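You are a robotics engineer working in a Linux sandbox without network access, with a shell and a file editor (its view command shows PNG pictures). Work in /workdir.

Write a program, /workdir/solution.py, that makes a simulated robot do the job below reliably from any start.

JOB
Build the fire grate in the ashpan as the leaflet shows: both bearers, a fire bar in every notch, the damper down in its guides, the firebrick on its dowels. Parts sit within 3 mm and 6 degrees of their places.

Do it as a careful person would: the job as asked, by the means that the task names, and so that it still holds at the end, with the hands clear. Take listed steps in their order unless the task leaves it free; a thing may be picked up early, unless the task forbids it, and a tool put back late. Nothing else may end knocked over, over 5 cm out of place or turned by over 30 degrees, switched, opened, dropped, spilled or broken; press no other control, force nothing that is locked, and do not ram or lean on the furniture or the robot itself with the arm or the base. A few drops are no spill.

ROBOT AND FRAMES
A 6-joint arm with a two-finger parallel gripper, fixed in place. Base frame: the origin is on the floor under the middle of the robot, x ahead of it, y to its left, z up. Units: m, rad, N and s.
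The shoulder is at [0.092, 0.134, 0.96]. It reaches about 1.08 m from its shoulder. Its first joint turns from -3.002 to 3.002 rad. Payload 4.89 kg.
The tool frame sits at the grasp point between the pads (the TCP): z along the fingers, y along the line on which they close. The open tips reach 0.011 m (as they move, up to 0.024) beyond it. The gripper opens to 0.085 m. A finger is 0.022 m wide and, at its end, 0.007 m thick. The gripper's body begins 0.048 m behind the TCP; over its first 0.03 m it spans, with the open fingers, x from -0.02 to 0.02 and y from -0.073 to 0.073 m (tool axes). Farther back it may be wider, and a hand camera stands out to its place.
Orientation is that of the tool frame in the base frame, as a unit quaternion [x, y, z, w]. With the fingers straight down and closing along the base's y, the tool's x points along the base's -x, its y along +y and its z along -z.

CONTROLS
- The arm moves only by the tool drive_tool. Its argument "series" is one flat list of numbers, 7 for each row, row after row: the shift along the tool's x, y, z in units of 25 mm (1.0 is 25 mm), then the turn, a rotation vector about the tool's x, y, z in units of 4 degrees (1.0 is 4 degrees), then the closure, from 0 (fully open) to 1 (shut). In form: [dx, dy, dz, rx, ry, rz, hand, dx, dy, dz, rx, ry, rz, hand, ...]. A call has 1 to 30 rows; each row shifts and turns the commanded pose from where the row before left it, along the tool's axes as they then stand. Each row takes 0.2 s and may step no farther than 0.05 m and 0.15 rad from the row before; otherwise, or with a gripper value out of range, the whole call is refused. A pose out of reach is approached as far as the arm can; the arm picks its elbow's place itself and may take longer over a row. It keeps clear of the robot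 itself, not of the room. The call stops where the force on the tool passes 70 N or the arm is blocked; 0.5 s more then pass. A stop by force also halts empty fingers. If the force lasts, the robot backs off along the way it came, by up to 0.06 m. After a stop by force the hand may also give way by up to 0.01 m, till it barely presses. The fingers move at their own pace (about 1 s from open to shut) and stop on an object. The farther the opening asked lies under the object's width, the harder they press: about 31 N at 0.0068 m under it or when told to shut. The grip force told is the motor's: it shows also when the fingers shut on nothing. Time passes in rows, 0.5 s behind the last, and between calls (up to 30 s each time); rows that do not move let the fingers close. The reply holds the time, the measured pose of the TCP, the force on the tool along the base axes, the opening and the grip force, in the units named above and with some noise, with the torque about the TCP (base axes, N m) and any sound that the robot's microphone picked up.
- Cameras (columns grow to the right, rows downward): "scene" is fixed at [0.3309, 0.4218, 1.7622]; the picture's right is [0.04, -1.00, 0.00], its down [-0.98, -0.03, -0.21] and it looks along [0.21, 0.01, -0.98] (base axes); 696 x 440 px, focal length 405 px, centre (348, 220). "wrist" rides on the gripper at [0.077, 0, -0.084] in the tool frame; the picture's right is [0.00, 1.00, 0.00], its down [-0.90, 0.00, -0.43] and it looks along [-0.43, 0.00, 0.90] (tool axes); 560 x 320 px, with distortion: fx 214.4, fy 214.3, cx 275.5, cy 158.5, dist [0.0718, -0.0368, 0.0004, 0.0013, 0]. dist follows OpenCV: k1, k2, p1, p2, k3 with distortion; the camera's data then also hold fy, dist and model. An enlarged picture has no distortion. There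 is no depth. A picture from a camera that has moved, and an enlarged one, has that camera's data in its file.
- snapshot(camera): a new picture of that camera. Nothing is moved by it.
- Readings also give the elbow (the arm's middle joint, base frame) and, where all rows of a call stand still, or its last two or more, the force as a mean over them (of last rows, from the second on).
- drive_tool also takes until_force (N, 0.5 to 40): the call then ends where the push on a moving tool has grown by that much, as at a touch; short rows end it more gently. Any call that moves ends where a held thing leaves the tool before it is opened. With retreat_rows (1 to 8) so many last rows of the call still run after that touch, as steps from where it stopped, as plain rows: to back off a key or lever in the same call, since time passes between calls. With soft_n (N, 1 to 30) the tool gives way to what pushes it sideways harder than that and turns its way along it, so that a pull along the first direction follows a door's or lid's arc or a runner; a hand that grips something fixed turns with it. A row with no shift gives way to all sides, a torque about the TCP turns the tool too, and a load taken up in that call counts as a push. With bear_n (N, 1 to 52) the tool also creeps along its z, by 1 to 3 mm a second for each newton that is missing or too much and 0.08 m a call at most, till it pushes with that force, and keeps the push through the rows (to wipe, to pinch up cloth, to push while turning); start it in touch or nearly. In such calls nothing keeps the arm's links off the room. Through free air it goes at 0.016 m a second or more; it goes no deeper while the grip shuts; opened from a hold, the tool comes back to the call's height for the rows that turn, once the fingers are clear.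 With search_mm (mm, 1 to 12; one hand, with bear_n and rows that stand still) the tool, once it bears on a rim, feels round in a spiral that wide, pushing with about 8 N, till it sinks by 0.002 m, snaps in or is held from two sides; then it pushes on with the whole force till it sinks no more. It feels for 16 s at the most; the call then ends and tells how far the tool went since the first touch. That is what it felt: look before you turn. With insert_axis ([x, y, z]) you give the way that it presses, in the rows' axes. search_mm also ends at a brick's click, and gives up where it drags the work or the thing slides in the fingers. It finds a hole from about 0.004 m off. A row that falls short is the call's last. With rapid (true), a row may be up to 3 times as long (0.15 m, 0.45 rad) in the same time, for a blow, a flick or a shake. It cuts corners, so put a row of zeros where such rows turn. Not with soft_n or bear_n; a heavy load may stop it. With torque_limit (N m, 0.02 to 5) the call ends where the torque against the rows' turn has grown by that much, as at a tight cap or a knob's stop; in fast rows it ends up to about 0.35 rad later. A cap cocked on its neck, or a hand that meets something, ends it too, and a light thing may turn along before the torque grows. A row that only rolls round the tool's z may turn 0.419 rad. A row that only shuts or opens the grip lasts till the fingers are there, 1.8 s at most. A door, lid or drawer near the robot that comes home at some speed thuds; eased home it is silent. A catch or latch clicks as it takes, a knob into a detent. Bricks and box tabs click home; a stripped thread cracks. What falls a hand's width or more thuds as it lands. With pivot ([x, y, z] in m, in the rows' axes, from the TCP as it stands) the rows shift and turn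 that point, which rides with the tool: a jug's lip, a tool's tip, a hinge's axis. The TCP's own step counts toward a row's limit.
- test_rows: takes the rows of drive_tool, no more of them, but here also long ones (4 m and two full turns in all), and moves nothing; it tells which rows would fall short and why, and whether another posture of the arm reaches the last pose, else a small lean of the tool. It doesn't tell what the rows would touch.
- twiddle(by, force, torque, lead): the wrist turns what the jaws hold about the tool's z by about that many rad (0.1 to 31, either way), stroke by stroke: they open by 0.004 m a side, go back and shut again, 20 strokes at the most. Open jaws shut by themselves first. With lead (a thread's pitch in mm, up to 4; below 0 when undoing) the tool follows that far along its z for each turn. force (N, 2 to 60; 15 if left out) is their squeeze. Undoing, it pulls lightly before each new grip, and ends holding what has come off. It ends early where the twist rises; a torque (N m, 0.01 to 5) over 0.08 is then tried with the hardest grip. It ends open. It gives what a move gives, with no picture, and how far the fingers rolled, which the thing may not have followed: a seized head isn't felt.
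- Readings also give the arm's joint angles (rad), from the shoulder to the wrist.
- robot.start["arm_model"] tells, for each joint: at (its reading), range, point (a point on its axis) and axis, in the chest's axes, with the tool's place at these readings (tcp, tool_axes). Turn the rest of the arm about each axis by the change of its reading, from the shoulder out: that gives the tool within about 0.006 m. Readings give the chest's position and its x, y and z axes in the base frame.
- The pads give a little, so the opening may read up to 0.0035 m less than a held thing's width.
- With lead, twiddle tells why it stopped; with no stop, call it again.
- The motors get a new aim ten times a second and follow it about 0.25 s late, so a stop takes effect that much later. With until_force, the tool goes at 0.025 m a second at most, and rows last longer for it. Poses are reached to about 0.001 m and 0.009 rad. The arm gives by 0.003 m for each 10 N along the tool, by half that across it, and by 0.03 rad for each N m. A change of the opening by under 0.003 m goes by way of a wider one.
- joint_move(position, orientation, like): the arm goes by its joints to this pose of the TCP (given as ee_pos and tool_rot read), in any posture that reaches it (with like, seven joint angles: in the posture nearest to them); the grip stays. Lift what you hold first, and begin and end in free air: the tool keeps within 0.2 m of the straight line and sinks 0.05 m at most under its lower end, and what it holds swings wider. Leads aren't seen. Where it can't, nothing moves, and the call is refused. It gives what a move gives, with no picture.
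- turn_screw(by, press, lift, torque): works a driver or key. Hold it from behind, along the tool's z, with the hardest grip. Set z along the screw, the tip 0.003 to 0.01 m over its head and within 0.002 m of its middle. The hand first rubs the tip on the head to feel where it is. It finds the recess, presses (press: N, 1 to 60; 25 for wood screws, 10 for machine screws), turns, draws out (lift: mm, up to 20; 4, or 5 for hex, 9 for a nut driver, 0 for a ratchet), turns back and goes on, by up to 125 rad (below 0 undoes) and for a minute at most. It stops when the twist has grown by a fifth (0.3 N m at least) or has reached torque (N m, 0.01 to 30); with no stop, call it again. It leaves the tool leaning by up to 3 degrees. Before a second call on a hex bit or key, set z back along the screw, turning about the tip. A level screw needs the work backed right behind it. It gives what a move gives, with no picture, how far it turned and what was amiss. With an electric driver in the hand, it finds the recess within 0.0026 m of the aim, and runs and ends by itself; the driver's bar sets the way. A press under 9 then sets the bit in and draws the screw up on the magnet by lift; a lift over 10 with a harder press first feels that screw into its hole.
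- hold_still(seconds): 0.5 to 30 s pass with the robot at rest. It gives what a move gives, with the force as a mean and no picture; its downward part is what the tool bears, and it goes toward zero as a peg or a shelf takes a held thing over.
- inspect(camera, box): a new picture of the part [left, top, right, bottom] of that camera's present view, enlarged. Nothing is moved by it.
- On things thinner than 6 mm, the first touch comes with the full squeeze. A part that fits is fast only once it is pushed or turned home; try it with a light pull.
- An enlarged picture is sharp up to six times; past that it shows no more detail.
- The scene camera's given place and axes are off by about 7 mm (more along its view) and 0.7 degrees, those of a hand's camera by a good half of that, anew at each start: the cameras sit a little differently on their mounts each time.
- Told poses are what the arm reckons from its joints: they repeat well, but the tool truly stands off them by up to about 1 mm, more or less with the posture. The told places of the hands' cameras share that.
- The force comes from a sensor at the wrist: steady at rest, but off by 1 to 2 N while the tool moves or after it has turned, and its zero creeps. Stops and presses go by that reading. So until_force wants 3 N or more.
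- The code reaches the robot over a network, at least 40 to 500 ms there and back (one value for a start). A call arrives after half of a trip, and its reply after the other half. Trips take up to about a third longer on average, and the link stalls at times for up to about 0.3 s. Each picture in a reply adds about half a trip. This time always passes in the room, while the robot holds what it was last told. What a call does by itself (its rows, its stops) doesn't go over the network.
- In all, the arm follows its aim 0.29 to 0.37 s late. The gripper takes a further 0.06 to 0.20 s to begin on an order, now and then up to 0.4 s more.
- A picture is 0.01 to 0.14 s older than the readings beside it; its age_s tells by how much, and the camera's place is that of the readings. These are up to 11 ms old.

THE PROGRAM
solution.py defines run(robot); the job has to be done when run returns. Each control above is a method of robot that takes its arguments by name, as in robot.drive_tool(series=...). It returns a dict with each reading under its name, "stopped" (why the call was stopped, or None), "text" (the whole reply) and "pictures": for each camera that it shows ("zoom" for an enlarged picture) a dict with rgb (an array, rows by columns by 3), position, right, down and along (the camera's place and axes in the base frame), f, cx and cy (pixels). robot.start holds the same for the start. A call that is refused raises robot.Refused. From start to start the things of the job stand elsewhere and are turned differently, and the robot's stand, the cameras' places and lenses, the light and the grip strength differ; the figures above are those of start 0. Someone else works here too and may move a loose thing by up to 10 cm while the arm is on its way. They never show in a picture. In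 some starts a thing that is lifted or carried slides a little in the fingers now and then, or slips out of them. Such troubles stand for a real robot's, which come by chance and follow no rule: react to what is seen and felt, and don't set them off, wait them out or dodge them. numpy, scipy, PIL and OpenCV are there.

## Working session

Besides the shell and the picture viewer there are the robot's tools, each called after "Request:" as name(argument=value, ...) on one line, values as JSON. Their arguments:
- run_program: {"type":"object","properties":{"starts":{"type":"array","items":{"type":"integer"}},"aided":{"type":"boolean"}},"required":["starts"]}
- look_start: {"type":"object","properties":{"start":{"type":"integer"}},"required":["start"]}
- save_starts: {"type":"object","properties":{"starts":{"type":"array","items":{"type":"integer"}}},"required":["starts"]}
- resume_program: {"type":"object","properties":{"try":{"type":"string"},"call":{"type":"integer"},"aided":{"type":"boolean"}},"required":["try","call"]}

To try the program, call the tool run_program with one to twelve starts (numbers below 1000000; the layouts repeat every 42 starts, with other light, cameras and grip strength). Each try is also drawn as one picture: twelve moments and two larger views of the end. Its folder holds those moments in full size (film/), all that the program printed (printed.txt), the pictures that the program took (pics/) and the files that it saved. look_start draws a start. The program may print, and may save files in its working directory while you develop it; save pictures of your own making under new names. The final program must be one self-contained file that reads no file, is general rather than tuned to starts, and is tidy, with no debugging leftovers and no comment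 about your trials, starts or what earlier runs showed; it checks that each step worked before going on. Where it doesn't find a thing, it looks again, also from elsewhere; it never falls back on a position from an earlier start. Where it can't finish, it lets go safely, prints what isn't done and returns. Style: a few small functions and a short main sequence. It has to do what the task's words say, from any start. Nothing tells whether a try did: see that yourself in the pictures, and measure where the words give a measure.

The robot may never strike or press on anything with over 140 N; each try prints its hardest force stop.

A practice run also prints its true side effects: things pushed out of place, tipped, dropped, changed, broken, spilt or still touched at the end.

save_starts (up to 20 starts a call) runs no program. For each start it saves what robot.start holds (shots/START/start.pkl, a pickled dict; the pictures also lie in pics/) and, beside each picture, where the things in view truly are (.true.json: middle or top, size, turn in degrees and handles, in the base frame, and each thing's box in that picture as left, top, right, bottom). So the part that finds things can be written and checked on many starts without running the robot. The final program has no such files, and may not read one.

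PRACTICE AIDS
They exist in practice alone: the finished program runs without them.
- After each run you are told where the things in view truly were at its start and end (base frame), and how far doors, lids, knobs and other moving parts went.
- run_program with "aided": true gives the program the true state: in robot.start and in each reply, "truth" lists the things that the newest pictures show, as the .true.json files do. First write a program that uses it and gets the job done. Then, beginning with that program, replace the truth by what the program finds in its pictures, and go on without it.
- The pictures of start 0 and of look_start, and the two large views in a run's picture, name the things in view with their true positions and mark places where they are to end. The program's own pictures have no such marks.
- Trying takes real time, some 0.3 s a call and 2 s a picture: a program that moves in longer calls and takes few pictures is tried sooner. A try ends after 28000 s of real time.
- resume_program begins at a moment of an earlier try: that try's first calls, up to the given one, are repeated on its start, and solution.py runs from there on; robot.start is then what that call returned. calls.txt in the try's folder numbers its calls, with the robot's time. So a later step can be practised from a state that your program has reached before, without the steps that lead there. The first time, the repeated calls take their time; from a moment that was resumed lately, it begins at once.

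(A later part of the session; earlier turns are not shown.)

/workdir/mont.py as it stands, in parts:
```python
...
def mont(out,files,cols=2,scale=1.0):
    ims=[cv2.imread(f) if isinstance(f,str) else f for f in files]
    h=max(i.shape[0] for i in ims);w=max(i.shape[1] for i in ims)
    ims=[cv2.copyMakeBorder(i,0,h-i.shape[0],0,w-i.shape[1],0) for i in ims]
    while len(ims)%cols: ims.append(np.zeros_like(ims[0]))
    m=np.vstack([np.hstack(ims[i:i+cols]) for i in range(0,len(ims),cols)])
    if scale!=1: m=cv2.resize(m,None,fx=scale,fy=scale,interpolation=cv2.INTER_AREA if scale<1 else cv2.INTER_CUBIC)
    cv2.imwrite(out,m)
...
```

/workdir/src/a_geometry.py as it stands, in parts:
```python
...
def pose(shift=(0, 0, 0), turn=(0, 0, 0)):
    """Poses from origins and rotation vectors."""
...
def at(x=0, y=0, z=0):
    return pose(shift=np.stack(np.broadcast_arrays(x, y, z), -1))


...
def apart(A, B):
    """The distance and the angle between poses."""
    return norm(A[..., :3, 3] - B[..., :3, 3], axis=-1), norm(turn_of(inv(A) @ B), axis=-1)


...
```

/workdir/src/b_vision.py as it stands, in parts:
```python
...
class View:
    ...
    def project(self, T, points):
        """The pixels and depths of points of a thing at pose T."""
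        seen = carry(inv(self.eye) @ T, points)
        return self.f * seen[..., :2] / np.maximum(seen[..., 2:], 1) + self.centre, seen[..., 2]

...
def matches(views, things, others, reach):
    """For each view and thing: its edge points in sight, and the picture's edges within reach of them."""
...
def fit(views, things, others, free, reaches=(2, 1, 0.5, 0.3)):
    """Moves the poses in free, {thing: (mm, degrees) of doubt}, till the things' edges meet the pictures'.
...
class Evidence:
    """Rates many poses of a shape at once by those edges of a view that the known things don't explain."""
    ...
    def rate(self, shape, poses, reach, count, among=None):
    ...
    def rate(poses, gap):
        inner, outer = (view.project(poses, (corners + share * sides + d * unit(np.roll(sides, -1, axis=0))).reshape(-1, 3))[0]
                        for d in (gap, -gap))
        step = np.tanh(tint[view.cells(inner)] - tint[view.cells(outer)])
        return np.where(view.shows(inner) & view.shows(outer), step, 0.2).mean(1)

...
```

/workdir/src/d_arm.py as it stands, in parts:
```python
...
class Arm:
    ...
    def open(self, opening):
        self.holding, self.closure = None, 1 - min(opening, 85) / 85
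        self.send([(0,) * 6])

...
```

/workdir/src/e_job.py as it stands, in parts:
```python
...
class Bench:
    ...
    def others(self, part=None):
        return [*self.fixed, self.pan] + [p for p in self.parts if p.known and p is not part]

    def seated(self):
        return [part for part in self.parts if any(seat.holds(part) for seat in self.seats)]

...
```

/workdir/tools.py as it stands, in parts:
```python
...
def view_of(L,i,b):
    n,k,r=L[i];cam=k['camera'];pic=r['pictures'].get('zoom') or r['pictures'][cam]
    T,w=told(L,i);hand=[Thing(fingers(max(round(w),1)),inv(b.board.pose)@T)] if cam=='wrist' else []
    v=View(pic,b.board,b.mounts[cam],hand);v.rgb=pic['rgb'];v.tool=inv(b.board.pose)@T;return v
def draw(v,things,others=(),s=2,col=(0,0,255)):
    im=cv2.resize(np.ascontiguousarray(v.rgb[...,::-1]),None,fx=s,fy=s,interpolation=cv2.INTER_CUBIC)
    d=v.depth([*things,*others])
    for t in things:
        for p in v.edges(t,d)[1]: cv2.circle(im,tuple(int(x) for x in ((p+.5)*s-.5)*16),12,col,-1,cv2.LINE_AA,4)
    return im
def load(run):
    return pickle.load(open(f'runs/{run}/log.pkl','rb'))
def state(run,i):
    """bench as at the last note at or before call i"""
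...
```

```bash
cd /workdir && cat src/e_job.py src/z_dev.py; cat build.py ed.py tools.py showlog.py t.py
```

```text
# ---------------------------------------------------------------- the bench

SURE = 0.7


class Bench:
    """What is known about the board and the things on it, and the ways to go about over it and look."""

    def __init__(self, robot):
        self.robot, self.parts, self.pan = robot, kit(), Thing(PAN, at(0, 35))
        self.seats, self.brick = leaflet_steps(self.pan), self.parts[-1]
        eye, along = (1000 * np.array(robot.start["pictures"]["scene"][key]) for key in ("position", "along"))
        self.board = Thing(place=pose(eye + along * (BOARD_HEIGHT - eye[2]) / along[2]))
        self.mounts = {"scene": Thing(), "wrist": Thing()}
        self.arm, self.reach = Arm(robot, self.board), Reach(self.board)
        self.fixed = [BOARD, STANDS]

    def others(self, part=None):
        return [*self.fixed, self.pan] + [p for p in self.parts if p.known and p is not part]

    def seated(self):
        return [part for part in self.parts if any(seat.holds(part) for seat in self.seats)]

    def empty_seats(self):
        return [seat for seat in self.seats if not any(map(seat.holds, self.parts))]

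    def picture(self, camera, points):
        """An enlarged view that takes in these points."""
        whole = View(self.robot.start["pictures"][camera], self.board, self.mounts[camera])
        hand = []
        if camera == "wrist":
            whole.told = self.arm.told @ CAMERA
            hand = [Thing(fingers(max(round(self.arm.opening), 1)), self.arm.tool)]
        pixels, size = whole.project(at(), points)[0], np.array(whole.size[::-1])
        half = size / 2 * np.clip(((np.ptp(pixels, axis=0) + 16) / size).max(), 1 / 6, 1)
        middle = np.clip((pixels.min(0) + pixels.max(0)) / 2, half, size - half)
        reply = self.robot.inspect(camera=camera, box=[round(x) for x in (*(middle - half), *(middle + half))])
        return View(reply["pictures"]["zoom"], self.board, self.mounts[camera], hand)

    def travel(self, goal, load=np.zeros((0, 3))):
        """Goes to the goal, or to above it, at a height at which the hand and its load pass over everything."""
        ends = np.array([self.arm.tool, goal])
        lean = unit(np.cross(-UP, ends[:, :3, 2])) * lean_of(ends)[:, None]
        bearing = self.reach.bearing(ends[:, :3, 3])
        roll = (turn_of(pose(turn=-lean) @ ends @ DOWNWARD)[:, 2] - bearing + 190) % 360 - 190
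        distance, angle = apart(*ends)
        count = int(max(distance / 32, angle / 7, abs(np.diff(bearing + roll)[0]) / 7)) + 2
        path = (pose(np.linspace(*ends[:, :3, 3], count), np.linspace(*lean, count))
                @ turned(z=np.linspace(*(bearing + roll), count)) @ DOWNWARD)
        ground = Ground(self.others(), 12)
        np.maximum(ground.height, BRICK.size[2], out=ground.height)
        points = np.vstack([hand_points(min(round(self.arm.opening), 75)), load])
        rise = np.maximum(ground.overlap(self.reach.eased(path, 45, 60), points) + 22, 0)
        heights = path[:, 2, 3] + rise
        path[:, 2, 3] = np.minimum(np.maximum.accumulate(heights), np.maximum.accumulate(heights[::-1])[::-1])
        self.arm.move(*self.reach.eased(path, 45))

    def park(self, swerve=40):
        """Swings the hand to the nearer side of the board, out of the scene camera's way."""
        heading = self.reach.bearing(np.zeros(3))
        sides = pose(self.reach.shoulder) @ turned(z=[heading - swerve, heading + swerve]) @ at(470, 0, 60) @ DOWNWARD
        self.travel(sides[apart(sides, self.arm.tool)[0].argmin()])

    def look(self, points, stations):
        """Views of the points through the hand's camera; a station is its heading, slant and distance."""
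        middle, ground, views = (points.min(0) + points.max(0)) / 2, Ground(self.others(), 15), []
        for heading, slant, distance in stations:
            outward = unit(np.cross(middle - self.reach.shoulder, UP))
            tools = (pose(middle, np.arange(0, 50, 3)[:, None] * outward) @ turned(z=self.reach.bearing(middle) + heading)
                     @ turned(y=-slant) @ DOWNWARD @ turned(z=90) @ at(z=-distance) @ inv(CAMERA))
            able = np.isfinite(self.reach.cost(tools, ground)) & (ground.overlap(tools, hand_points(75)) < -10)
            if able.any():
                self.arm.closure = 0.0
                self.travel(tools[able.argmax()])
                views.append(self.picture("wrist", points))
        return views

    def follow_pan(self, views, hiding=(), radius=0):
        """Measures the pan, which is loose, and moves its parts along; tells whether the views show it."""
        seated, pan = self.seated(), Thing(PAN, self.pan.pose)
        if radius:
            pan.pose = spot_pan(views[0], pan.pose, radius, 30)
            pan.pose[2, 3] = 0
        share = fit(views, [pan], [*hiding, *(p for p in self.parts if p.known)], {pan: ((2, 2, 0.3), (0, 0, 1))})
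        note("pan", share, pan.pose)  #dbg
        if share > SURE:
            for thing in (*seated, self.pan):
                thing.pose = pan.pose @ inv(self.pan.pose) @ thing.pose
        return share > SURE

    def confirm(self, views, part, doubt=(2, 0.2)):
        """Measures a part in these views; it stays known only if it is where it was thought to be."""
        expected = part.pose
        share = fit(views, [part], self.others(part), {part: doubt})
        part.known = share > SURE and apart(part.pose, expected)[0] < 4
        note("confirm", part.name, len(views), share, part.pose, part=part)  #dbg
        return part.known


def find_board(bench):
    """Finds the board roughly in the scene camera: greener than the table, the pan and bars at their ends."""
    pictures = bench.robot.snapshot(camera="scene")["pictures"]
    view = View(pictures["scene"], bench.board, bench.mounts["scene"])
    x, y, yaw = grid(np.arange(-500, 501, 20), np.arange(-500, 501, 20), np.arange(0, 180, 4))
    found, contrast = find_sheet(view, (-10, 10, 0), BOARD.shape.corners[4:], at(x, y) @ turned(z=yaw))
    note("board", contrast, bench.board.pose @ found)  #dbg
    if contrast < 0.4:
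        raise Setback("the board is not to be seen")
    both = found @ turned(z=[0, 180])
    floor = np.column_stack(grid([-60, 0, 60], [40, 60, 80], [20]))
    bench.board.pose = bench.board.pose @ both[view.sample(view.project(both, floor)[0]).mean((1, 2)).argmin()]


def find_leaflet(bench):
    view = View(bench.robot.snapshot(camera="scene")["pictures"]["scene"], bench.board, bench.mounts["scene"])
    x, y, yaw = grid(np.arange(-400, 400, 15), np.arange(200, 500, 15), np.arange(-40, 41, 4))
    found, contrast = find_sheet(view, (-2, 0, 4), LEAFLET.corners[[0, 1, 4, 3]], at(x, y) @ turned(z=yaw))
    note("leaflet", contrast, found)  #dbg
    return Thing(LEAFLET, found)


def spot_pan(view, place, radius, turn):
    """Where the view shows the pan, within that distance and turn of a place."""
    evidence = Evidence(view, [], place)
    x, y, z, yaw = grid(*[np.arange(-radius, radius + 1, 4)] * 2, [-10, 0, 10], np.arange(-turn, turn + 1, 3))
    poses = best_of(lambda p: evidence.rate(PAN, p, 4, 300), place @ at(x, y, z) @ turned(z=yaw), 30)
    return climb(lambda p: evidence.rate(PAN, p, 2, 600), poses, 3, (0, 0, 1.5))[0]


def survey(bench):
    """Finds the board, the pan and the leaflet, and measures how the two cameras sit on their mounts."""
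    for mount in bench.mounts.values():
        mount.pose = at()
    bench.park()
    find_board(bench)
    bench.fixed = [BOARD, STANDS, find_leaflet(bench)]
    pan, scene = bench.pan, bench.picture("scene", box(-330, 320, -140, 140, 0, 30))
    pan.pose, eye = spot_pan(scene, at(0, 35), 120, 30), scene.eye
    pan.pose[2, 3] = 0
    for view in bench.look(carry(pan.pose, box(-150, 170, -100, 100, 0, 30)), [(0, 25, 300)]):
        bench.board.pose = bench.board.pose @ spot_pan(view, pan.pose, 44, 0) @ inv(pan.pose)
    scene.mount.pose = inv(scene.told) @ bench.board.pose @ eye
    stations = [(-80, 25, 250), (0, 50, 300), (0, 25, 190), (0, 25, 340), (80, 25, 250)]
    views = [scene, *bench.look(carry(pan.pose, box(-110, 125, -65, 65, 0, 35)), stations)]
    free = {bench.board: (10, (0.02, 0.02, 2)), pan: ((3, 3, 0), (0, 0, 1)),
            bench.mounts["wrist"]: (4, 0.5), scene.mount: (15, 1)}
    things = [thing for thing in bench.others() if thing.shape is not LEAFLET]
    share = fit(views, things, [], free, (8, 6, 4, 3, 2, 1.5, 1, 0.7, 0.5, 0.5))
    note("survey", share, bench.board.pose, pan.pose, bench.mounts["wrist"].pose, scene.mount.pose)  #dbg
    if share < SURE:
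        raise Setback("the pictures of the board do not agree")


# ---------------------------------------------------------------- finding parts

def surroundings(spot, radius):
    return box(-radius, radius, -radius, radius, 0, 40) + (*spot[:2], 0)


def likely_spots(bench, part):
    """Where to look for a part: where it last was, where the scene camera suggests, then all over the table."""
    if part.pose[:3, 3].any():
        yield part.pose[:3, 3], 120
    bench.park()
    others, guesses = bench.others(part), []
    ground, tiles = Ground(others), np.column_stack(grid([-300, 20, 340], [-130, 150], [0]))
    for tile in tiles:
        evidence = Evidence(bench.picture("scene", surroundings(tile, 190)), others, pose(tile))
        guesses.append(search(part.shape, [evidence], resting_poses(part.shape, ground, tile, 170, 150000)))
        note("tile", *guesses[-1])  #dbg
    for guess, _ in sorted(guesses, key=lambda g: -g[1])[:3]:
        yield guess[:3, 3], 40
    for tile in tiles:
        yield tile, 160


def find(bench, part):
    """Finds a part whose place isn't known, however it lies, and checks on the parts beside it."""
    others = bench.others(part)
    for spot, radius in likely_spots(bench, part):
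        stations = [(heading, 25, 260 + radius / 2) for heading in (0, -70, 70)]
        views = bench.look(surroundings(spot, radius + 30), stations)
        if not views:
            continue
        guesses = resting_poses(part.shape, Ground(others), spot, radius, 25 * radius ** 2)
        part.pose, rating = search(part.shape, [Evidence(view, others, pose(spot)) for view in views], guesses)
        note("search", part.name, spot, radius, rating, part.pose, part=part)  #dbg
        if rating > 0.05 and examine(bench, part):
            for other in bench.parts:
                if other.known and other is not part and norm((other.pose[:3, 3] - spot)[:2]) < radius:
                    bench.confirm(views, other, (0.2, 0.1))
            return
    raise Stuck(f"the {part.name} is not to be found")


def close_views(bench, part, count):
    """Views of a part from close by, on up to three sides."""
    part.known = True
    distance = 200 + np.ptp(carry(part.pose, part.shape.corners)[:, 2]) / 2
    stations = [(70, 25, distance), (0, 40, distance + 30), (-70, 25, distance)]
    if np.cross(part.pose[:3, 3] - bench.reach.shoulder, bench.arm.tool[:3, 0])[2] > 0:
        stations.reverse()
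    return bench.look(carry(part.pose, part.shape.corners * (1 + 30 / part.shape.size)), stations[:count])


def examine(bench, part):
    """Measures a part that was found roughly; tells whether it is really there."""
    views, others = close_views(bench, part, 3), bench.others(part)
    if views:
        guesses = part.pose @ pose(RANDOM.normal(0, 4, (3000, 3)), RANDOM.normal(0, 4, (3000, 3)) * swing(part.shape))
        part.pose, rating = search(part.shape, [Evidence(view, others, part.pose) for view in views], guesses)
        note("examine", part.name, len(views), rating, part.pose, part=part)  #dbg
    if part.shape is BRICK:
        part.pose = max(part.pose @ turned(x=[0, 180]), key=lambda p: holes_seen(views, p))
    return bench.confirm(views, part, (3, 1))


# ---------------------------------------------------------------- handling parts

def squared(held):
    """How a part sits in the hand once the pads have pressed it flat between them."""
    across = held[:3, abs(held[1, :3]).argmax()]
    held = pose(15 * UP, np.degrees(np.cross(across * np.sign(across[1]), (0, 1, 0)))) @ at(z=-15) @ held
    return at(y=-held[1, 3]) @ held


def pick(bench, part, move):
    """Takes the part up, after a last look that it still lies there."""
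    arm, out, expected, upright = bench.arm, way_out(move.pick), part.pose, abs(part.pose[2, :3])
    bench.travel(pose(35 * out) @ move.pick)
    view = bench.picture("wrist", carry(part.pose, part.shape.corners))
    if not bench.confirm([view], part, (1 - 0.95 * upright, 0.02 + 0.3 * upright)):
        raise Setback(f"the {part.name} has moved")
    tool = part.pose @ inv(expected) @ move.pick
    arm.open(move.width + PLAY)
    if arm.feel(pose(25 * out) @ tool, tool, force=6) > 2.5:
        part.known = False
        raise Setback("something is in the fingers' way")
    part.known = False
    arm.grip(move.width)
    move.held = squared(inv(arm.tool) @ part.pose)
    arm.withdraw(25)


def bring_over(bench, part, move):
    """Carries the part over its target; a seat is aimed at anew by a look at the pan from there."""
    load = carry(move.held, part.shape.points[::5])
    bench.travel(move.target @ inv(move.held), load)
    if move.seat:
        in_pan, held = inv(bench.pan.pose) @ move.target, [Thing(part.shape, bench.arm.tool @ move.held)]
        seen = bench.follow_pan([bench.picture("wrist", carry(bench.pan.pose, PAN.corners))], held)
        if not seen and not bench.follow_pan([bench.picture("wrist", BOARD.shape.corners)], held, radius=120):
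            raise Setback("the ashpan is not to be seen")
        move.target = bench.pan.pose @ in_pan
        if not seen:
            bench.travel(move.target @ inv(move.held), load)


def lower(bench, part, move):
    """Lowers the part by feel, and lets go of it once it is down."""
    arm, goal = bench.arm, move.target @ inv(move.held)
    stop = max(Ground(bench.others(part), 1).overlap(goal[None], hand_points(move.width))[0] + 0.7, -2)
    snag, force = (move.seat.snag, 7) if move.seat else (0, 3)
    height = stop + arm.feel(at(z=snag + HOVER) @ goal, at(z=stop) @ goal, force=force, stride=3.5)
    note("lowered", stop, height, (inv(goal) @ arm.tool))  #dbg
    if move.seat and height > max(snag, stop + 2):
        caught = arm.grope()
        offset = (arm.tool - goal)[:3, 3]
        note("groped", caught, offset)  #dbg
        if norm(offset[:2]) > 3.5 or not (caught or offset[2] < snag):
            raise Setback(f"the {part.name} does not go down")
    part.pose = move.target
    arm.open(move.width + PLAY - 3)
    arm.withdraw(25)


def transfer(bench, part, move):
    """Makes a move and looks at the outcome. A part still in the hand after a setback goes back where it was."""
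    note("PLAN", part.name, move.cost, move.width, lean_of(move.pick), lean_of(move.target @ inv(move.held)), move.held, move.target)  #dbg
    try:
        pick(bench, part, move)
        bring_over(bench, part, move)
        lower(bench, part, move)
    except Dropped:
        part.pose = bench.arm.tool
        raise
    except Setback:
        bench.arm.withdraw(30)
        if bench.arm.holding:
            move.target, move.seat = part.pose, None
            bring_over(bench, part, move)
            lower(bench, part, move)
        raise
    views = close_views(bench, part, 2)
    if move.seat:
        bench.follow_pan(views)
    bench.confirm(views, part)


def next_move(bench, seat):
    """A part and its move that bring the seat nearer to being filled; the brick gives way if need be."""
    loose = [part for part in bench.parts if part not in bench.seated()]
    for part in loose:
        if part.shape is seat.shape:
            move = Planner(part.shape, bench.others(part), bench.reach).plan(part.pose, seat)
            if move:
                return part, move
    raise Stuck(f"the {NAMES[seat.shape]} lies where the hand cannot take it")


def check_grate(bench):
    """Looks the finished grate over from three sides."""
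    stations = [(heading, 30, 240) for heading in (-80, 0, 80)]
    views = bench.look(carry(bench.pan.pose, box(-100, 115, -60, 60, 0, 80)), stations)
    bench.follow_pan(views)
    for part in bench.parts:
        bench.confirm(views, part)


def build(bench):
    """Works toward the leaflet's first unfinished step, again and again, till the grate is seen to be whole."""
    surveyed = False
    for _ in range(45):
        try:
            if not surveyed:
                survey(bench)
                surveyed = True
            while lost := [part for part in bench.parts if not part.known]:
                find(bench, lost[0])
            if bench.empty_seats():
                transfer(bench, *next_move(bench, bench.empty_seats()[0]))
            else:
                check_grate(bench)
                if not bench.empty_seats():
                    return
        except Setback as setback:
            print(f"Setback: {setback}.")
            note("SETBACK", str(setback))  #dbg
    raise Stuck("too many setbacks")


def run(robot):
    bench = Bench(robot)
    hook(bench)  #dbg
    try:
        build(bench)
    except (Stuck, robot.Refused) as trouble:
        print(f"Stopped: {trouble}.")
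        note("STUCK", str(trouble))  #dbg
    bench.park()
    missing = [NAMES[seat.shape] for seat in bench.empty_seats()]
    print("Not in place: " + ", ".join(missing) if missing else "The fire grate is built.")


# ---- development harness
import copy, pickle, time, traceback
np.set_printoptions(precision=2, suppress=True, linewidth=200)
DEV = dict(states=[], log=[], out=None, bench=None, truth=None, t0=time.time(), time=0)

def hook(bench): DEV['bench'] = bench

def fmt(a):
    if isinstance(a, np.ndarray) and a.shape == (4, 4): return '<%s|%s>' % (' '.join('%.1f' % v for v in a[:3, 3]), ' '.join('%.1f' % v for v in turn_of(a)))
    if isinstance(a, (float, np.floating)): return '%.3f' % a
    return str(a)

def note(*a, part=None):
    s = '[%d/%d #%d] ' % (time.time() - DEV['t0'], DEV['time'], len(DEV['log']) - 1) + ' '.join(fmt(x) for x in a)
    if part is not None and DEV['truth']:
        B = inv(DEV['bench'].board.pose)
        c = [(carry(B, 1000 * np.array(t['centre']))[0] - part.pose[:3, 3], t) for t in DEV['truth'] if t['name'] == part.name]
        if c:
            d, t = min(c, key=lambda x: norm(x[0]))
            s += ' TRUE-est %s yaw %s tilt %s/%.0f' % (d.round(1), t['yaw'] + 45, t['tilt'], np.degrees(np.arccos(min(part.pose[2, 2], 1))))
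    b = DEV['bench']
    if b: DEV['states'].append((len(DEV['log']) - 1, copy.deepcopy(a), (b.board.pose, b.mounts['wrist'].pose, b.mounts['scene'].pose, [(p.pose, p.known) for p in b.parts], b.fixed[2].pose if len(b.fixed) > 2 else None, b.pan.pose)))
    if DEV['out']: print(s, file=DEV['out'], flush=True)
    else: print(s)

class Logged:
    def __init__(s, robot): s._r = robot; s.start = robot.start; s.Refused = robot.Refused; DEV['log'].append(('start', {}, robot.start))
    def __getattr__(s, name):
        def call(**k):
            r = getattr(s._r, name)(**k); DEV['log'].append((name, k, r)); DEV['truth'] = r.get('truth'); DEV['time'] = r.get('time', DEV['time'])
            if r.get('stopped') and 'as much as was asked' not in r['stopped']: note('STOP', r['stopped'])
            if 'out of reach' in r.get('text', ''): note('REACH', [l for l in r['text'].splitlines() if 'out of reach' in l][0][:200])
            return r
        return call

main_run = run

def run(robot):
    DEV['out'] = open('dbg.txt', 'w'); DEV['t0'] = time.time()
    try: (globals().get('test_run') or main_run)(Logged(robot))
    except Exception: print(traceback.format_exc()[-900:])
    finally:
        pickle.dump(DEV['log'], open('log.pkl', 'wb')); pickle.dump(DEV['states'], open('states.pkl', 'wb')); print('real', round(time.time() - DEV['t0']))
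import sys,glob
core=''.join(open(f).read() for f in sorted(glob.glob('/workdir/src/[a-y]_*.py')))
dev=core+open('/workdir/src/z_dev.py').read()
open('/workdir/dev.py','w').write(dev)
mode=sys.argv[1] if len(sys.argv)>1 else 'dev'
if mode=='final': out=''.join(l for l in core.splitlines(True) if not l.rstrip().endswith('#dbg'))
elif mode=='dev': out=dev
elif mode=='none': sys.exit()
else: out=dev+'\n'+open(mode).read()
open('/workdir/solution.py','w').write(out)
import glob
def sub(old,new):
    hits=[f for f in sorted(glob.glob('/workdir/src/*.py')) if old in open(f).read()]
    assert len(hits)==1 and open(hits[0]).read().count(old)==1,(old,hits)
    s=open(hits[0]).read();open(hits[0],'w').write(s.replace(old,new))
def between(a,b,new):
    hits=[f for f in sorted(glob.glob('/workdir/src/*.py')) if a in open(f).read()]
    assert len(hits)==1,(a,hits)
    s=open(hits[0]).read();i=s.index(a);j=s.index(b,i+1) if b else len(s);open(hits[0],'w').write(s[:i]+new+s[j:])
from dev import *
import dev
from mont import mont
class R:
    def __init__(s,d): s.start=d
def P(txt):
    a,b=txt.strip('<>').split('|');return pose([float(x) for x in a.split()],[float(x) for x in b.split()])
def told(L,i):
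    while 'ee_pos' not in L[i][2]: i-=1
    r=L[i][2];return pose(1000*np.array(r['ee_pos']),Rotation.from_quat(r['tool_rot']).as_rotvec(degrees=True)),1000*r['width']
def view_of(L,i,b):
    n,k,r=L[i];cam=k['camera'];pic=r['pictures'].get('zoom') or r['pictures'][cam]
    T,w=told(L,i);hand=[Thing(fingers(max(round(w),1)),inv(b.board.pose)@T)] if cam=='wrist' else []
    v=View(pic,b.board,b.mounts[cam],hand);v.rgb=pic['rgb'];v.tool=inv(b.board.pose)@T;return v
def draw(v,things,others=(),s=2,col=(0,0,255)):
    im=cv2.resize(np.ascontiguousarray(v.rgb[...,::-1]),None,fx=s,fy=s,interpolation=cv2.INTER_CUBIC)
    d=v.depth([*things,*others])
    for t in things:
        for p in v.edges(t,d)[1]: cv2.circle(im,tuple(int(x) for x in ((p+.5)*s-.5)*16),12,col,-1,cv2.LINE_AA,4)
    return im
def load(run):
    return pickle.load(open(f'runs/{run}/log.pkl','rb'))
def state(run,i):
    """bench as at the last note at or before call i"""
    L=load(run);S=[s for s in pickle.load(open(f'runs/{run}/states.pkl','rb')) if s[0]<=i][-1]
    b=Bench(R(L[0][2]));hook(b)
    b.board.pose,b.mounts['wrist'].pose,b.mounts['scene'].pose,parts,leaf=S[2][:5]
    if len(S[2])>5: b.pan.pose=S[2][5]
    for p,(T,k) in zip(b.parts,parts): p.pose,p.known=T,k
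    if leaf is not None: b.fixed=b.fixed[:2]+[Thing(LEAFLET,leaf)]
    return L,b,S[1]
import pickle,sys,numpy as np
L=pickle.load(open(f'runs/{sys.argv[1]}/log.pkl','rb'))
for i in range(int(sys.argv[2]),min(int(sys.argv[3])+1,len(L))):
    n,k,r=L[i]
    kk={a:(len(b)//7 if a=='series' else b) for a,b in k.items()}
    print(i,n,kk,{a:r[a] for a in ('time','ee_pos','tool_rot','wrist_force','width','stopped','joint angles') if a in r})
    if len(sys.argv)>4: print(r['text'])
from tools import *
import glob
# null test of the seat check and pan following
for run in ('013_start0','013_start1','013_start20','013_start24'):
    S=pickle.load(open(f'runs/{run}/states.pkl','rb'));name=''
    out=[]
    for n,a,st in S:
        if a[0]=='PLAN': name=a[1];first=True
        if a[0]=='slide' and first:
            first=False;L,b,_=state(run,n);v=view_of(L,n,b);sh={v:k for k,v in NAMES.items()}[name];print(name,end=' ');b.follow_pan([v],[Thing(sh,v.tool@a[4])])
        if a[0]=='examine' and name and a[2][2,3]>30:
            L,b,_=state(run,n);p=min(b.parts,key=lambda p:apart(p.pose,a[2])[0]);vs=[view_of(L,i,b) for i in (n,n-2)];T=p.pose;r=[]
            for off in (at(),at(z=-11),at(z=-6),at(x=8),at(y=6)):
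                p.pose=off@T;s=fit(vs,[p],b.others(p),{p:(2,.2)});r.append('%.2f/%.1f'%(s,apart(p.pose,off@T)[0]))
            p.pose=T;e=b.empty_seats()
            if e: q=Part(e[0].shape,e[0].poses[0]);s=fit(vs,[q],b.others(q),{q:(2,.2)});r.append('next %.2f/%.1f'%(s,apart(q.pose,e[0].poses[0])[0]))
            out.append(name+' '+' '.join(r))
    print('\n'.join(out))
```

View /workdir/start0/pics/000_scene.png

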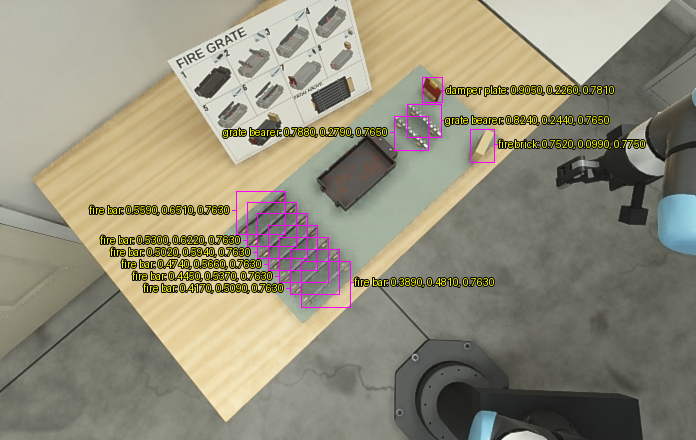

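```bash
cd /workdir && ls runs | tail -30; cat mont.py; cat t_plan.py; ls runs/013_start0; head -c 5000 runs/013_start0/dbg.txt
```

```text
002_start1
004_start3
005_start2
006_start12
007_start23
008_start19
009_start11
009_start14
009_start16
009_start2
009_start5
009_start8
010_start20
011_start20
012_start0
012_start17
013_start0
013_start1
013_start16
013_start17
013_start19
013_start20
013_start22
013_start24
014_start19
015_start0
016_start17
017_start0
018_start0
import sys,cv2,numpy as np
def mont(out,files,cols=2,scale=1.0):
    ims=[cv2.imread(f) if isinstance(f,str) else f for f in files]
    h=max(i.shape[0] for i in ims);w=max(i.shape[1] for i in ims)
    ims=[cv2.copyMakeBorder(i,0,h-i.shape[0],0,w-i.shape[1],0) for i in ims]
    while len(ims)%cols: ims.append(np.zeros_like(ims[0]))
    m=np.vstack([np.hstack(ims[i:i+cols]) for i in range(0,len(ims),cols)])
    if scale!=1: m=cv2.resize(m,None,fx=scale,fy=scale,interpolation=cv2.INTER_AREA if scale<1 else cv2.INTER_CUBIC)
    cv2.imwrite(out,m)
if __name__=='__main__':
    mont(sys.argv[1],sys.argv[4:],int(sys.argv[2]),float(sys.argv[3]))
from dev import *
import json,dev,sys
class R:
    def __init__(s,d): s.start=d
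def bench_of(s):
    d=pickle.load(open(f'shots/{s}/start.pkl','rb'));t=json.load(open(f'shots/{s}/pics/000_scene.true.json'))['things']
    dm=[x for x in t if x['name']=='damper plate'][0];T=pose(1000*np.array(dm['centre']),(0,0,-45))@at(-300,-65,-32)
    b=Bench(R(d));b.board.pose=T
    b.fixed.append(Thing(LEAFLET,at(0,310)))
    br=[x for x in t if x['name']=='firebrick']
    if br:
        br=br[0]
        p=inv(T)@pose(1000*np.array(br['centre']),(0,0,br['yaw']))
        if br['tilt']>45: p=p@turned(y=90)
        b.parts[-1].pose=p;b.parts[-1].known=True
    return b
if __name__=='__main__':
  for s in map(int,sys.argv[1:]):
    b=bench_of(s);print('START',s)
    for part,seat in zip(b.parts,b.seats):
        if not part.known: continue
        t0=time.time()
        m=Planner(part.shape,b.others(part),b.reach).plan(part.pose,seat)
        if m is None: print(part.name,'NONE',fmt(part.pose),time.time()-t0)
        else: print(part.name,fmt(part.pose),'cost %.1f w %d lean %.1f/%.1f'%(m.cost,m.width,lean_of(m.pick),lean_of(m.target@inv(m.held))),fmt(m.held),fmt(m.target),'%.1fs'%(time.time()-t0))
        part.pose=seat.poses[0]
calls.txt
dbg.txt
film
film.png
log.pkl
pics
printed.txt
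solution.py
states.pkl
[4/1 #2] board 0.761 <648.5 386.1 749.0|0.0 0.0 134.8>
[7/1 #3] leaflet 0.608 <13.0 327.2 0.0|0.0 0.0 -11.6>
[39/25 #16] survey 0.910 <646.8 392.6 749.4|-0.0 0.0 -45.0> <-5.3 3.3 7.8|-0.0 0.4 -0.1> <-10.9 -1.3 12.2|-0.2 0.3 -0.3>
[51/32 #18] tile <-182.3 -229.3 1.2|-119.7 1.6 -133.6> 0.159
[65/32 #19] tile <-116.6 -221.0 -0.9|71.5 67.8 -65.3> 0.156
[83/32 #20] tile <283.5 -134.7 25.6|-3.1 -4.1 -73.4> 0.214
[109/32 #21] tile <-208.5 5.6 54.0|-13.4 9.7 -106.4> 0.013
[132/32 #22] tile <-56.5 -20.6 72.0|-7.0 21.5 -86.2> 0.123
[145/32 #23] tile <233.1 269.1 16.2|48.0 164.9 -27.3> 0.130
[205/74 #29] search [ 283.48 -134.67   25.59] 40 0.187 <282.1 -132.9 25.1|0.6 0.0 -71.0> TRUE-est [-0.1 -0.3  0.5] yaw -71.0 tilt 0/1
[244/96 #35] examine 0.896 <282.1 -132.8 24.7|0.1 0.4 -70.8> TRUE-est [-0.2 -0.4  0.8] yaw -71.0 tilt 0/0
[253/96 #35] PLAN grate bearer 3.228 6 0.000 <0.0 0.0 12.3|-127.3 127.3 0.0> <-50.0 35.0 31.0|0.0 0.0 0.0>
[262/112 #37] prepick 0.916 <179.9 20.0 16.7|0.1 0.2 0.0> TRUE-est [ 0.2 -0.5 -1.1] yaw 0.0 tilt 0/0
[280/125 #44] slide 0.143 0.140 [ 0  0 -2] <-0.3 0.0 11.7|-127.3 127.3 0.0> TRUE-est [-0.1 -0.5 -1.3] yaw 0.0 tilt 0/0
[280/125 #44] inhand 0.890 <0.4 -0.0 -0.2|0.0 0.1 0.0> [-0.12 -0.01 -0.38] <-50.4 33.7 86.7|-0.1 0.2 -0.1> TRUE-est [-0.1 -0.2 -1.4] yaw 0.0 tilt 0/0
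[290/129 #46] slide 0.129 0.129 [ 1 -1  0] <-0.3 0.0 11.7|-127.3 127.3 0.0> TRUE-est [ 0.3 -0.5 -0.7] yaw 0.0 tilt 0/0
[290/129 #46] inhand 0.898 <0.5 0.1 -0.2|0.0 0.2 -0.0> [-0.02 -0.08 -0.52] <-50.2 34.2 55.0|-0.1 0.2 -0.1> TRUE-est [ 0.5 -0.  -0.8] yaw 0.0 tilt 0/0
[296/135 #48] lowered (0, 0) -2 0.083 <0.1 -0.2 -0.1|-0.2 -0.0 0.1>
[306/145 #54] examine 0.892 <-50.5 34.6 31.2|0.1 0.4 0.0> TRUE-est [ 0.1  0.4 -0.5] yaw 0.0 tilt 0/0
[309/145 #54] PLAN grate bearer 3.314 6 0.000 <0.0 0.0 12.3|-127.3 127.3 0.0> <50.0 35.0 31.0|0.0 0.0 0.0>
[314/152 #56] prepick 0.892 <230.0 19.8 16.7|-0.0 0.2 0.1> TRUE-est [ 0.3  0.5 -1. ] yaw 0.0 tilt 0/0
[329/163 #63] slide 0.132 0.130 [ 0 -1  0] <0.6 0.0 12.2|-127.3 127.3 0.0> TRUE-est [ 0.4 -0.2 -0.6] yaw 0.0 tilt 0/0
[329/163 #63] inhand 0.917 <-0.0 0.3 -0.3|0.0 0.1 0.0> [ 0.04 -0.12 -0.31] <49.4 35.1 86.3|0.1 0.0 0.1> TRUE-est [ 0.7 -0.2 -0.9] yaw 0.0 tilt 0/0
[339/168 #65] slide 0.136 0.134 [ 1 -1  0] <0.6 0.0 12.2|-127.3 127.3 0.0> TRUE-est [ 0.4 -0.  -0.8] yaw 0.0 tilt 0/0
[339/168 #65] inhand 0.888 <0.2 0.1 -0.0|0.0 -0.0 -0.0> [-0.02  0.13 -0.13] <49.5 35.0 55.4|0.1 0.1 0.2> TRUE-est [ 0.5  0.2 -0.9] yaw 0.0 tilt 0/0
[346/174 #67] lowered (0, 0) -2 0.348 <0.5 -0.1 -0.3|-0.0 0.1 -0.1>
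[356/184 #73] examine 0.921 <49.6 34.8 31.3|-0.1 0.6 0.2> TRUE-est [ 0.4  0.3 -0.6] yaw 0.0 tilt 0/1
[360/184 #73] PLAN fire bar 3.816 7 0.000 <0.0 0.0 12.4|-0.0 -180.0 -0.0> <0.0 35.0 41.5|0.0 0.0 0.0>
[364/191 #75] prepick 0.968 <-245.1 40.2 13.8|-0.1 -0.4 0.1> TRUE-est [ 0.2 -0.3 -0.1] yaw 0.0 tilt 0/0
[381/203 #82] slide 0.134 0.134 [0 0 0] <-0.2 0.0 12.3|-0.0 -180.0 -0.0> TRUE-est [-0.  -0.3  0.4] yaw 0.0 tilt 0/0
[381/203 #82] inhand 0.959 <0.0 0.2 0.5|0.0 -0.8 -0.1> [ 0.14 -0.26 -0.21] <0.1 34.5 82.6|0.2 -0.8 -0.0> TRUE-est [-0.2 -0.5  0.8] yaw 0.0 tilt 0/1
[388/207 #84] slide 0.149 0.133 [ 0  1 -2] <-0.2 0.0 12.3|-0.0 -180.0 -0.0> TRUE-est [ 0.7 -0.   0.3] yaw 0.0 tilt 0/0
[388/207 #84] inhand 1.000 <0.0 -0.2 0.9|-0.0 -0.5 -0.0> [ 0.01 -0.06 -0.34] <-0.1 34.8 66.2|0.2 -0.6 -0.1> TRUE-est [0.6 0.1 1.1] yaw 0.0 tilt 0/1
[394/213 #86] lowered (0, 0) -2 -0.639 <0.9 -0.5 0.6|-0.1 -0.1 0.1>
[403/221 #92] examine 0.983 <-0.8 35.1 41.6|2.3 -0.1 -0.1> TRUE-est [ 0.6 -0.8  0.1] yaw 0.0 tilt 0/2
[405/221 #92] PLAN fire bar 6.598 7 0.000 <0.0 0.0 29.4|-0.0 -180.0 -0.0> <0.0 48.0 41.5|0.0 0.0 0.0>
[410/227 #94] prepick 0.995 <-245.2 0.1 13.8|-0.1 -0.5 -0.0> TRUE-est [ 0.3  0.3 -0.2] yaw 0.0 tilt 0/1
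[429/239 #101] slide 0.201 0.186 [ 1  0 -8] <-0.7 0.0 29.7|-0.0 -180.0 -0.0> TRUE-est [-0.2  0.2  0.4] yaw 0.0 tilt 1/0
[429/239 #101] inhand 0.956 <0.3 -0.1 0.1|-0.0 -0.5 -0.1> [ 0.17 -0.1  -0.21] <-0.5 47.3 86.9|0.2 -0.5 0.2> TRUE-est [-0.2  0.3  0.6] yaw 0.0 tilt 1/0
[438/244 #103] slide 0.217 0.207 [ 6  5 -2] <-0.7 0.0 29.7|-0.0 -180.0 -0.0> TRUE-est [0.1 0.3 0.4] yaw 0.0 tilt 1/0
[438/244 #103] inhand 0.964 <0.3 -0.1 0.1|-0.0 -0.4 -0.0> [ 0.07 -0.01 -0.25] <-0.3 48.1 66.8|0.1 -0.4 0.1> TRUE-est [0.2 0.4 0.6] yaw 0.0 tilt 1/0
[443/249 #105] lowered (0, 0) 9.319 8.676 <0.2 0.4 -8.7|-0.1 0.0 -0.1>
[451/258 #111] examine 0.995 <-0.4 47.9 41.7|1.4 -0.1 -0.1> TRUE-est [ 0.2 -0.8 -0. ] yaw 0.0 tilt 0/1
[453/258 #111] PLAN fire bar 6.590 7 0.000 <0.0 0.0 29.4|-0.0 -180.0 -0.0> <0.0 22.0 41.5|0.0 0.0 0.0>
[457/264 #113] prepick 0.978 <-245.2 80.1 13.7|-0.1 -0.3 -0.0> TRUE-est [ 0.3 -0.5 -0.1] yaw 0.0 tilt 0/0
[472/275 #120] slide 0.147 0.136 [0 2 0] <-0.5 0.0 29.4|-0.0 -180.0 -0.0> TRUE-est [-0.  -0.2 -2.6] yaw 0.0 tilt 0/0
[472/275 #120] inhand 0.936 <0.0 0.0 1.2|0.0 -0.6 0.0> [ 0.15 -0.27 -0.09] <0.3 21.5 85.9|-0.1 -0.6 0.1> TRUE-est [-0.3 -0.2 -1.3] yaw 0.0 tilt 0/1
[479/279 #122] slide 0.179 0.159 [ 0  4 -2] <-0.5 0
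```

```bash
cd /workdir && cat > t.py <<'E'
from tools import *
def shares(vs,p,b):
    out=[]
    ok=[];ax=[]
    for view,thing,points,pixels,normals,clear in matches(vs,[p],b.others(p),0.3):
        err=((view.project(p.pose,points)[0]-pixels)*normals).sum(1)
        idx=[np.flatnonzero((p.shape.points==q).all(1))[0] for q in points]
        ok+=list((clear>.25)&(abs(err)<1.5));ax+=list(abs(p.shape.tangents[idx]).argmax(1))
    ok=np.array(ok);ax=np.array(ax)
    return '/'.join('%2d'%(99*ok[ax==k].mean()) if (ax==k).any() else '--' for k in range(3))
ims=[]
for run in ('013_start0','013_start20','013_start24'):
    S=pickle.load(open(f'runs/{run}/states.pkl','rb'));name=''
    for n,a,st in S:
        if a[0]=='PLAN': name=a[1];first=True
        if a[0]=='examine' and name and a[2][2,3]>30:
            L,b,_=state(run,n);p=min(b.parts,key=lambda p:apart(p.pose,a[2])[0]);vs=[view_of(L,i,b) for i in (n,n-2,n-4)];T=p.pose;r=[]
            ev=[Evidence(v,b.others(p),T) for v in vs]
            if run=='013_start0' and len(b.seated())==7: ims+=[draw(v,[p],b.others(p),1) for v in vs]+[draw(v,[],[],1) for v in vs]
            for off in (at(),at(z=-11),at(z=-6),at(x=8),at(y=6)):
                p.pose=off@T;s=fit(vs,[p],b.others(p),{p:(2,.2)})
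                r.append('%.2f %.1f %s e%5.2f |'%(s,apart(p.pose,off@T)[0],shares(vs,p,b),np.mean([e.rate(p.shape,p.pose[None],0.5,400)[0] for e in ev])))
            p.pose=T
            print(name[-6:],' '.join(r))
mont('o1/a.png',ims,3)
E
python3 build.py none; time python3 t.py
```

```text
Traceback (most recent call last):
  File "/workdir/t.py", line 17, in <module>
    L,b,_=state(run,n);p=min(b.parts,key=lambda p:apart(p.pose,a[2])[0]);vs=[view_of(L,i,b) for i in (n,n-2,n-4)];T=p.pose;r=[]
                                                                             ~~~~~~~^^^^^^^
  File "/workdir/tools.py", line 12, in view_of
    n,k,r=L[i];cam=k['camera'];pic=r['pictures'].get('zoom') or r['pictures'][cam]
                   ~^^^^^^^^^^
KeyError: 'camera'

real	0m0.704s
user	0m0.820s
sys	0m0.072s
```

View /workdir/o1/a.png

```text
The path /workdir/o1/a.png does not exist. Please provide a valid path.
```

```bash
cd /workdir && sed -i 's/for i in (n,n-2,n-4)\]/for i in [i for i in range(n+1) if L[i][0]=="inspect"][-3:]]/' t.py && time python3 t.py
```

```text
bearer 0.81 0.3 75/87/78 e 0.12 | 0.43 0.9 29/60/44 e 0.00 | 0.45 0.2 51/31/49 e 0.00 | 0.44 2.3 31/60/43 e-0.02 | 0.55 1.3 44/66/55 e 0.04 |
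bearer 0.79 0.3 75/82/78 e 0.11 | 0.40 3.1 40/57/34 e-0.02 | 0.49 1.5 48/58/41 e 0.01 | 0.44 2.2 35/53/45 e-0.02 | 0.50 1.3 43/63/47 e 0.02 |
re bar 0.84 0.3 83/74/85 e 0.14 | 0.66 2.4 66/66/45 e 0.10 | 0.66 3.2 66/66/45 e 0.10 | 0.75 0.6 79/ 4/13 e 0.11 | 0.52 1.4 51/41/40 e-0.04 |
re bar 0.84 0.2 84/74/79 e 0.14 | 0.83 2.5 84/42/-- e 0.14 | 0.84 3.2 83/61/-- e 0.14 | 0.78 1.4 80/19/33 e 0.12 | 0.50 0.8 50/27/39 e-0.04 |
re bar 0.85 0.5 84/90/67 e 0.15 | 0.64 2.1 64/51/45 e 0.11 | 0.64 3.6 64/53/45 e 0.11 | 0.76 0.3 80/ 0/13 e 0.12 | 0.81 1.2 84/40/22 e 0.00 |
re bar 0.85 0.3 84/84/69 e 0.16 | 0.81 2.7 81/60/ 0 e 0.14 | 0.81 3.0 81/51/ 0 e 0.14 | 0.77 0.4 80/ 9/35 e 0.14 | 0.43 0.9 41/51/46 e-0.04 |
re bar 0.83 0.3 82/72/85 e 0.13 | 0.65 2.3 66/43/26 e 0.09 | 0.65 2.9 66/43/31 e 0.09 | 0.77 2.4 79/54/22 e 0.10 | 0.70 0.8 72/55/36 e-0.01 |
re bar 0.84 0.2 83/75/49 e 0.11 | 0.82 2.1 83/49/ 0 e 0.10 | 0.83 3.5 83/53/-- e 0.11 | 0.76 1.3 79/ 9/21 e 0.09 | 0.50 0.8 51/29/34 e-0.05 |
re bar 0.80 0.2 79/66/85 e 0.14 | 0.72 2.1 72/49/36 e 0.11 | 0.71 3.2 73/45/45 e 0.11 | 0.73 0.4 76/ 9/ 9 e 0.12 | 0.79 0.7 83/36/13 e-0.01 |
 plate 0.67 0.3 69/59/75 e 0.06 | 0.46 1.3 32/43/57 e-0.01 | 0.55 1.5 37/50/64 e 0.01 | 0.40 0.7 48/36/39 e-0.03 | 0.46 1.6  8/52/46 e 0.02 |
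ebrick 0.82 1.0 72/93/67 e 0.17 | 0.82 11.8 70/93/69 e 0.17 | 0.82 6.8 70/93/67 e 0.17 | 0.17 3.5 34/16/ 7 e-0.06 | 0.64 1.7 36/88/39 e 0.09 |
ebrick 0.78 0.6 63/78/82 e 0.13 | 0.77 11.5 63/78/81 e 0.13 | 0.78 6.5 63/78/81 e 0.13 | 0.19 0.7 45/15/ 7 e-0.07 | 0.50 1.6 24/73/27 e 0.03 |
bearer 0.79 0.1 70/80/82 e 0.12 | 0.44 2.0 37/53/40 e-0.00 | 0.50 0.4 50/40/52 e 0.00 | 0.44 2.4 33/65/38 e-0.02 | 0.58 1.2 41/73/61 e 0.04 |
bearer 0.78 0.2 65/82/84 e 0.11 | 0.38 2.8 33/53/36 e-0.01 | 0.48 0.5 46/30/60 e-0.01 | 0.39 3.0 28/51/40 e-0.02 | 0.57 2.3 45/65/62 e 0.02 |
re bar 0.87 0.4 85/79/90 e 0.12 | 0.66 2.6 66/51/58 e 0.09 | 0.67 2.6 67/53/63 e 0.09 | 0.79 1.2 81/30/40 e 0.09 | 0.67 1.1 68/42/40 e 0.02 |
re bar 0.87 0.3 86/78/86 e 0.20 | 0.82 2.8 82/40/-- e 0.15 | 0.82 2.5 82/45/-- e 0.16 | 0.83 1.2 84/43/30 e 0.17 | 0.68 0.9 68/47/38 e 0.03 |
re bar 0.88 0.5 87/73/90 e 0.22 | 0.72 2.7 71/55/67 e 0.16 | 0.71 2.3 70/51/67 e 0.16 | 0.81 1.7 83/30/13 e 0.18 | 0.90 0.9 92/34/40 e 0.06 |
re bar 0.85 0.1 84/71/55 e 0.16 | 0.82 2.6 82/45/-- e 0.14 | 0.82 2.7 82/45/-- e 0.14 | 0.78 0.8 81/12/33 e 0.14 | 0.58 0.7 58/55/33 e 0.01 |
re bar 0.87 0.6 86/77/94 e 0.16 | 0.66 2.8 66/49/49 e 0.12 | 0.67 2.4 68/49/49 e 0.11 | 0.80 1.8 81/47/26 e 0.12 | 0.91 0.6 92/74/45 e 0.06 |
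re bar 0.84 0.9 83/87/69 e 0.15 | 0.83 2.7 83/39/-- e 0.14 | 0.83 2.4 83/47/-- e 0.14 | 0.77 1.3 80/16/28 e 0.13 | 0.70 0.9 72/36/34 e 0.02 |
re bar 0.86 0.3 86/69/90 e 0.17 | 0.74 2.7 74/53/63 e 0.13 | 0.74 2.5 74/49/58 e 0.13 | 0.80 0.6 83/19/22 e 0.13 | 0.91 0.8 93/45/31 e 0.07 |
 plate 0.72 0.2 68/66/78 e 0.06 | 0.58 0.8 38/48/79 e-0.00 | 0.61 1.7 38/54/76 e 0.01 | 0.56 1.1 58/61/47 e-0.02 | 0.51 0.4 17/52/57 e 0.02 |
ebrick 0.72 0.5 70/72/70 e 0.09 | 0.37 4.4  3/29/62 e-0.01 | 0.71 6.2 70/71/72 e 0.09 | 0.20 1.3 46/18/ 8 e-0.05 | 0.38 0.3 14/63/12 e 0.00 |
bearer 0.80 0.2 76/77/81 e 0.12 | 0.45 1.1 39/53/44 e-0.01 | 0.49 0.3 50/35/52 e 0.01 | 0.47 2.3 38/52/49 e-0.01 | 0.53 1.4 42/70/51 e 0.04 |
bearer 0.81 0.5 72/87/83 e 0.12 | 0.39 0.2 42/37/36 e-0.04 | 0.50 0.5 54/26/54 e-0.01 | 0.52 2.4 40/59/56 e-0.01 | 0.51 1.3 46/65/42 e 0.03 |
re bar 0.79 0.1 78/63/90 e 0.09 | 0.71 2.3 71/53/58 e 0.07 | 0.70 3.0 71/43/58 e 0.07 | 0.74 0.1 76/ 9/36 e 0.07 | 0.57 2.3 58/38/49 e-0.05 |
re bar 0.80 0.2 78/72/99 e 0.09 | 0.75 1.9 73/78/-- e 0.08 | 0.78 3.0 78/54/-- e 0.11 | 0.74 0.2 76/18/33 e 0.07 | 0.60 1.0 59/55/46 e-0.04 |
re bar 0.86 0.4 85/72/85 e 0.14 | 0.69 2.4 70/49/63 e 0.11 | 0.70 2.9 70/49/63 e 0.11 | 0.78 0.8 82/ 4/ 9 e 0.12 | 0.81 0.5 84/38/26 e 0.02 |
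re bar 0.84 0.4 84/67/81 e 0.15 | 0.71 1.6 71/51/-- e 0.07 | 0.82 2.9 83/37/99 e 0.15 | 0.77 0.4 80/ 9/19 e 0.12 | 0.48 1.1 49/30/37 e-0.05 |
re bar 0.87 0.2 85/81/90 e 0.16 | 0.68 2.0 69/51/40 e 0.11 | 0.69 3.4 68/43/49 e 0.11 | 0.79 1.3 82/ 9/36 e 0.13 | 0.83 0.5 85/62/36 e 0.00 |
re bar 0.83 0.5 82/72/69 e 0.12 | 0.74 1.5 73/53/-- e 0.06 | 0.84 2.5 84/53/99 e 0.10 | 0.76 0.7 78/13/33 e 0.10 | 0.54 1.1 55/25/52 e-0.05 |
re bar 0.84 0.4 83/60/81 e 0.16 | 0.76 2.5 76/45/94 e 0.13 | 0.76 2.6 76/41/90 e 0.13 | 0.79 1.7 81/42/31 e 0.13 | 0.81 0.5 83/40/18 e-0.01 |
 plate 0.77 0.2 66/67/85 e 0.06 | 0.54 1.1 47/46/62 e-0.01 | 0.57 1.4 35/52/73 e 0.00 | 0.53 0.8 50/52/52 e-0.03 | 0.49 0.5 11/55/49 e 0.01 |
ebrick 0.71 0.8 79/67/69 e 0.08 | 0.27 1.0  6/12/64 e-0.03 | 0.71 6.6 72/68/68 e 0.08 | 0.34 3.7 35/41/17 e-0.01 | 0.40 0.7 19/63/14 e-0.00 |
real	1m8.949s
user	1m7.312s
sys	0m1.799s
```

View /workdir/o1/a.png

```text
The path /workdir/o1/a.png does not exist. Please provide a valid path.
```

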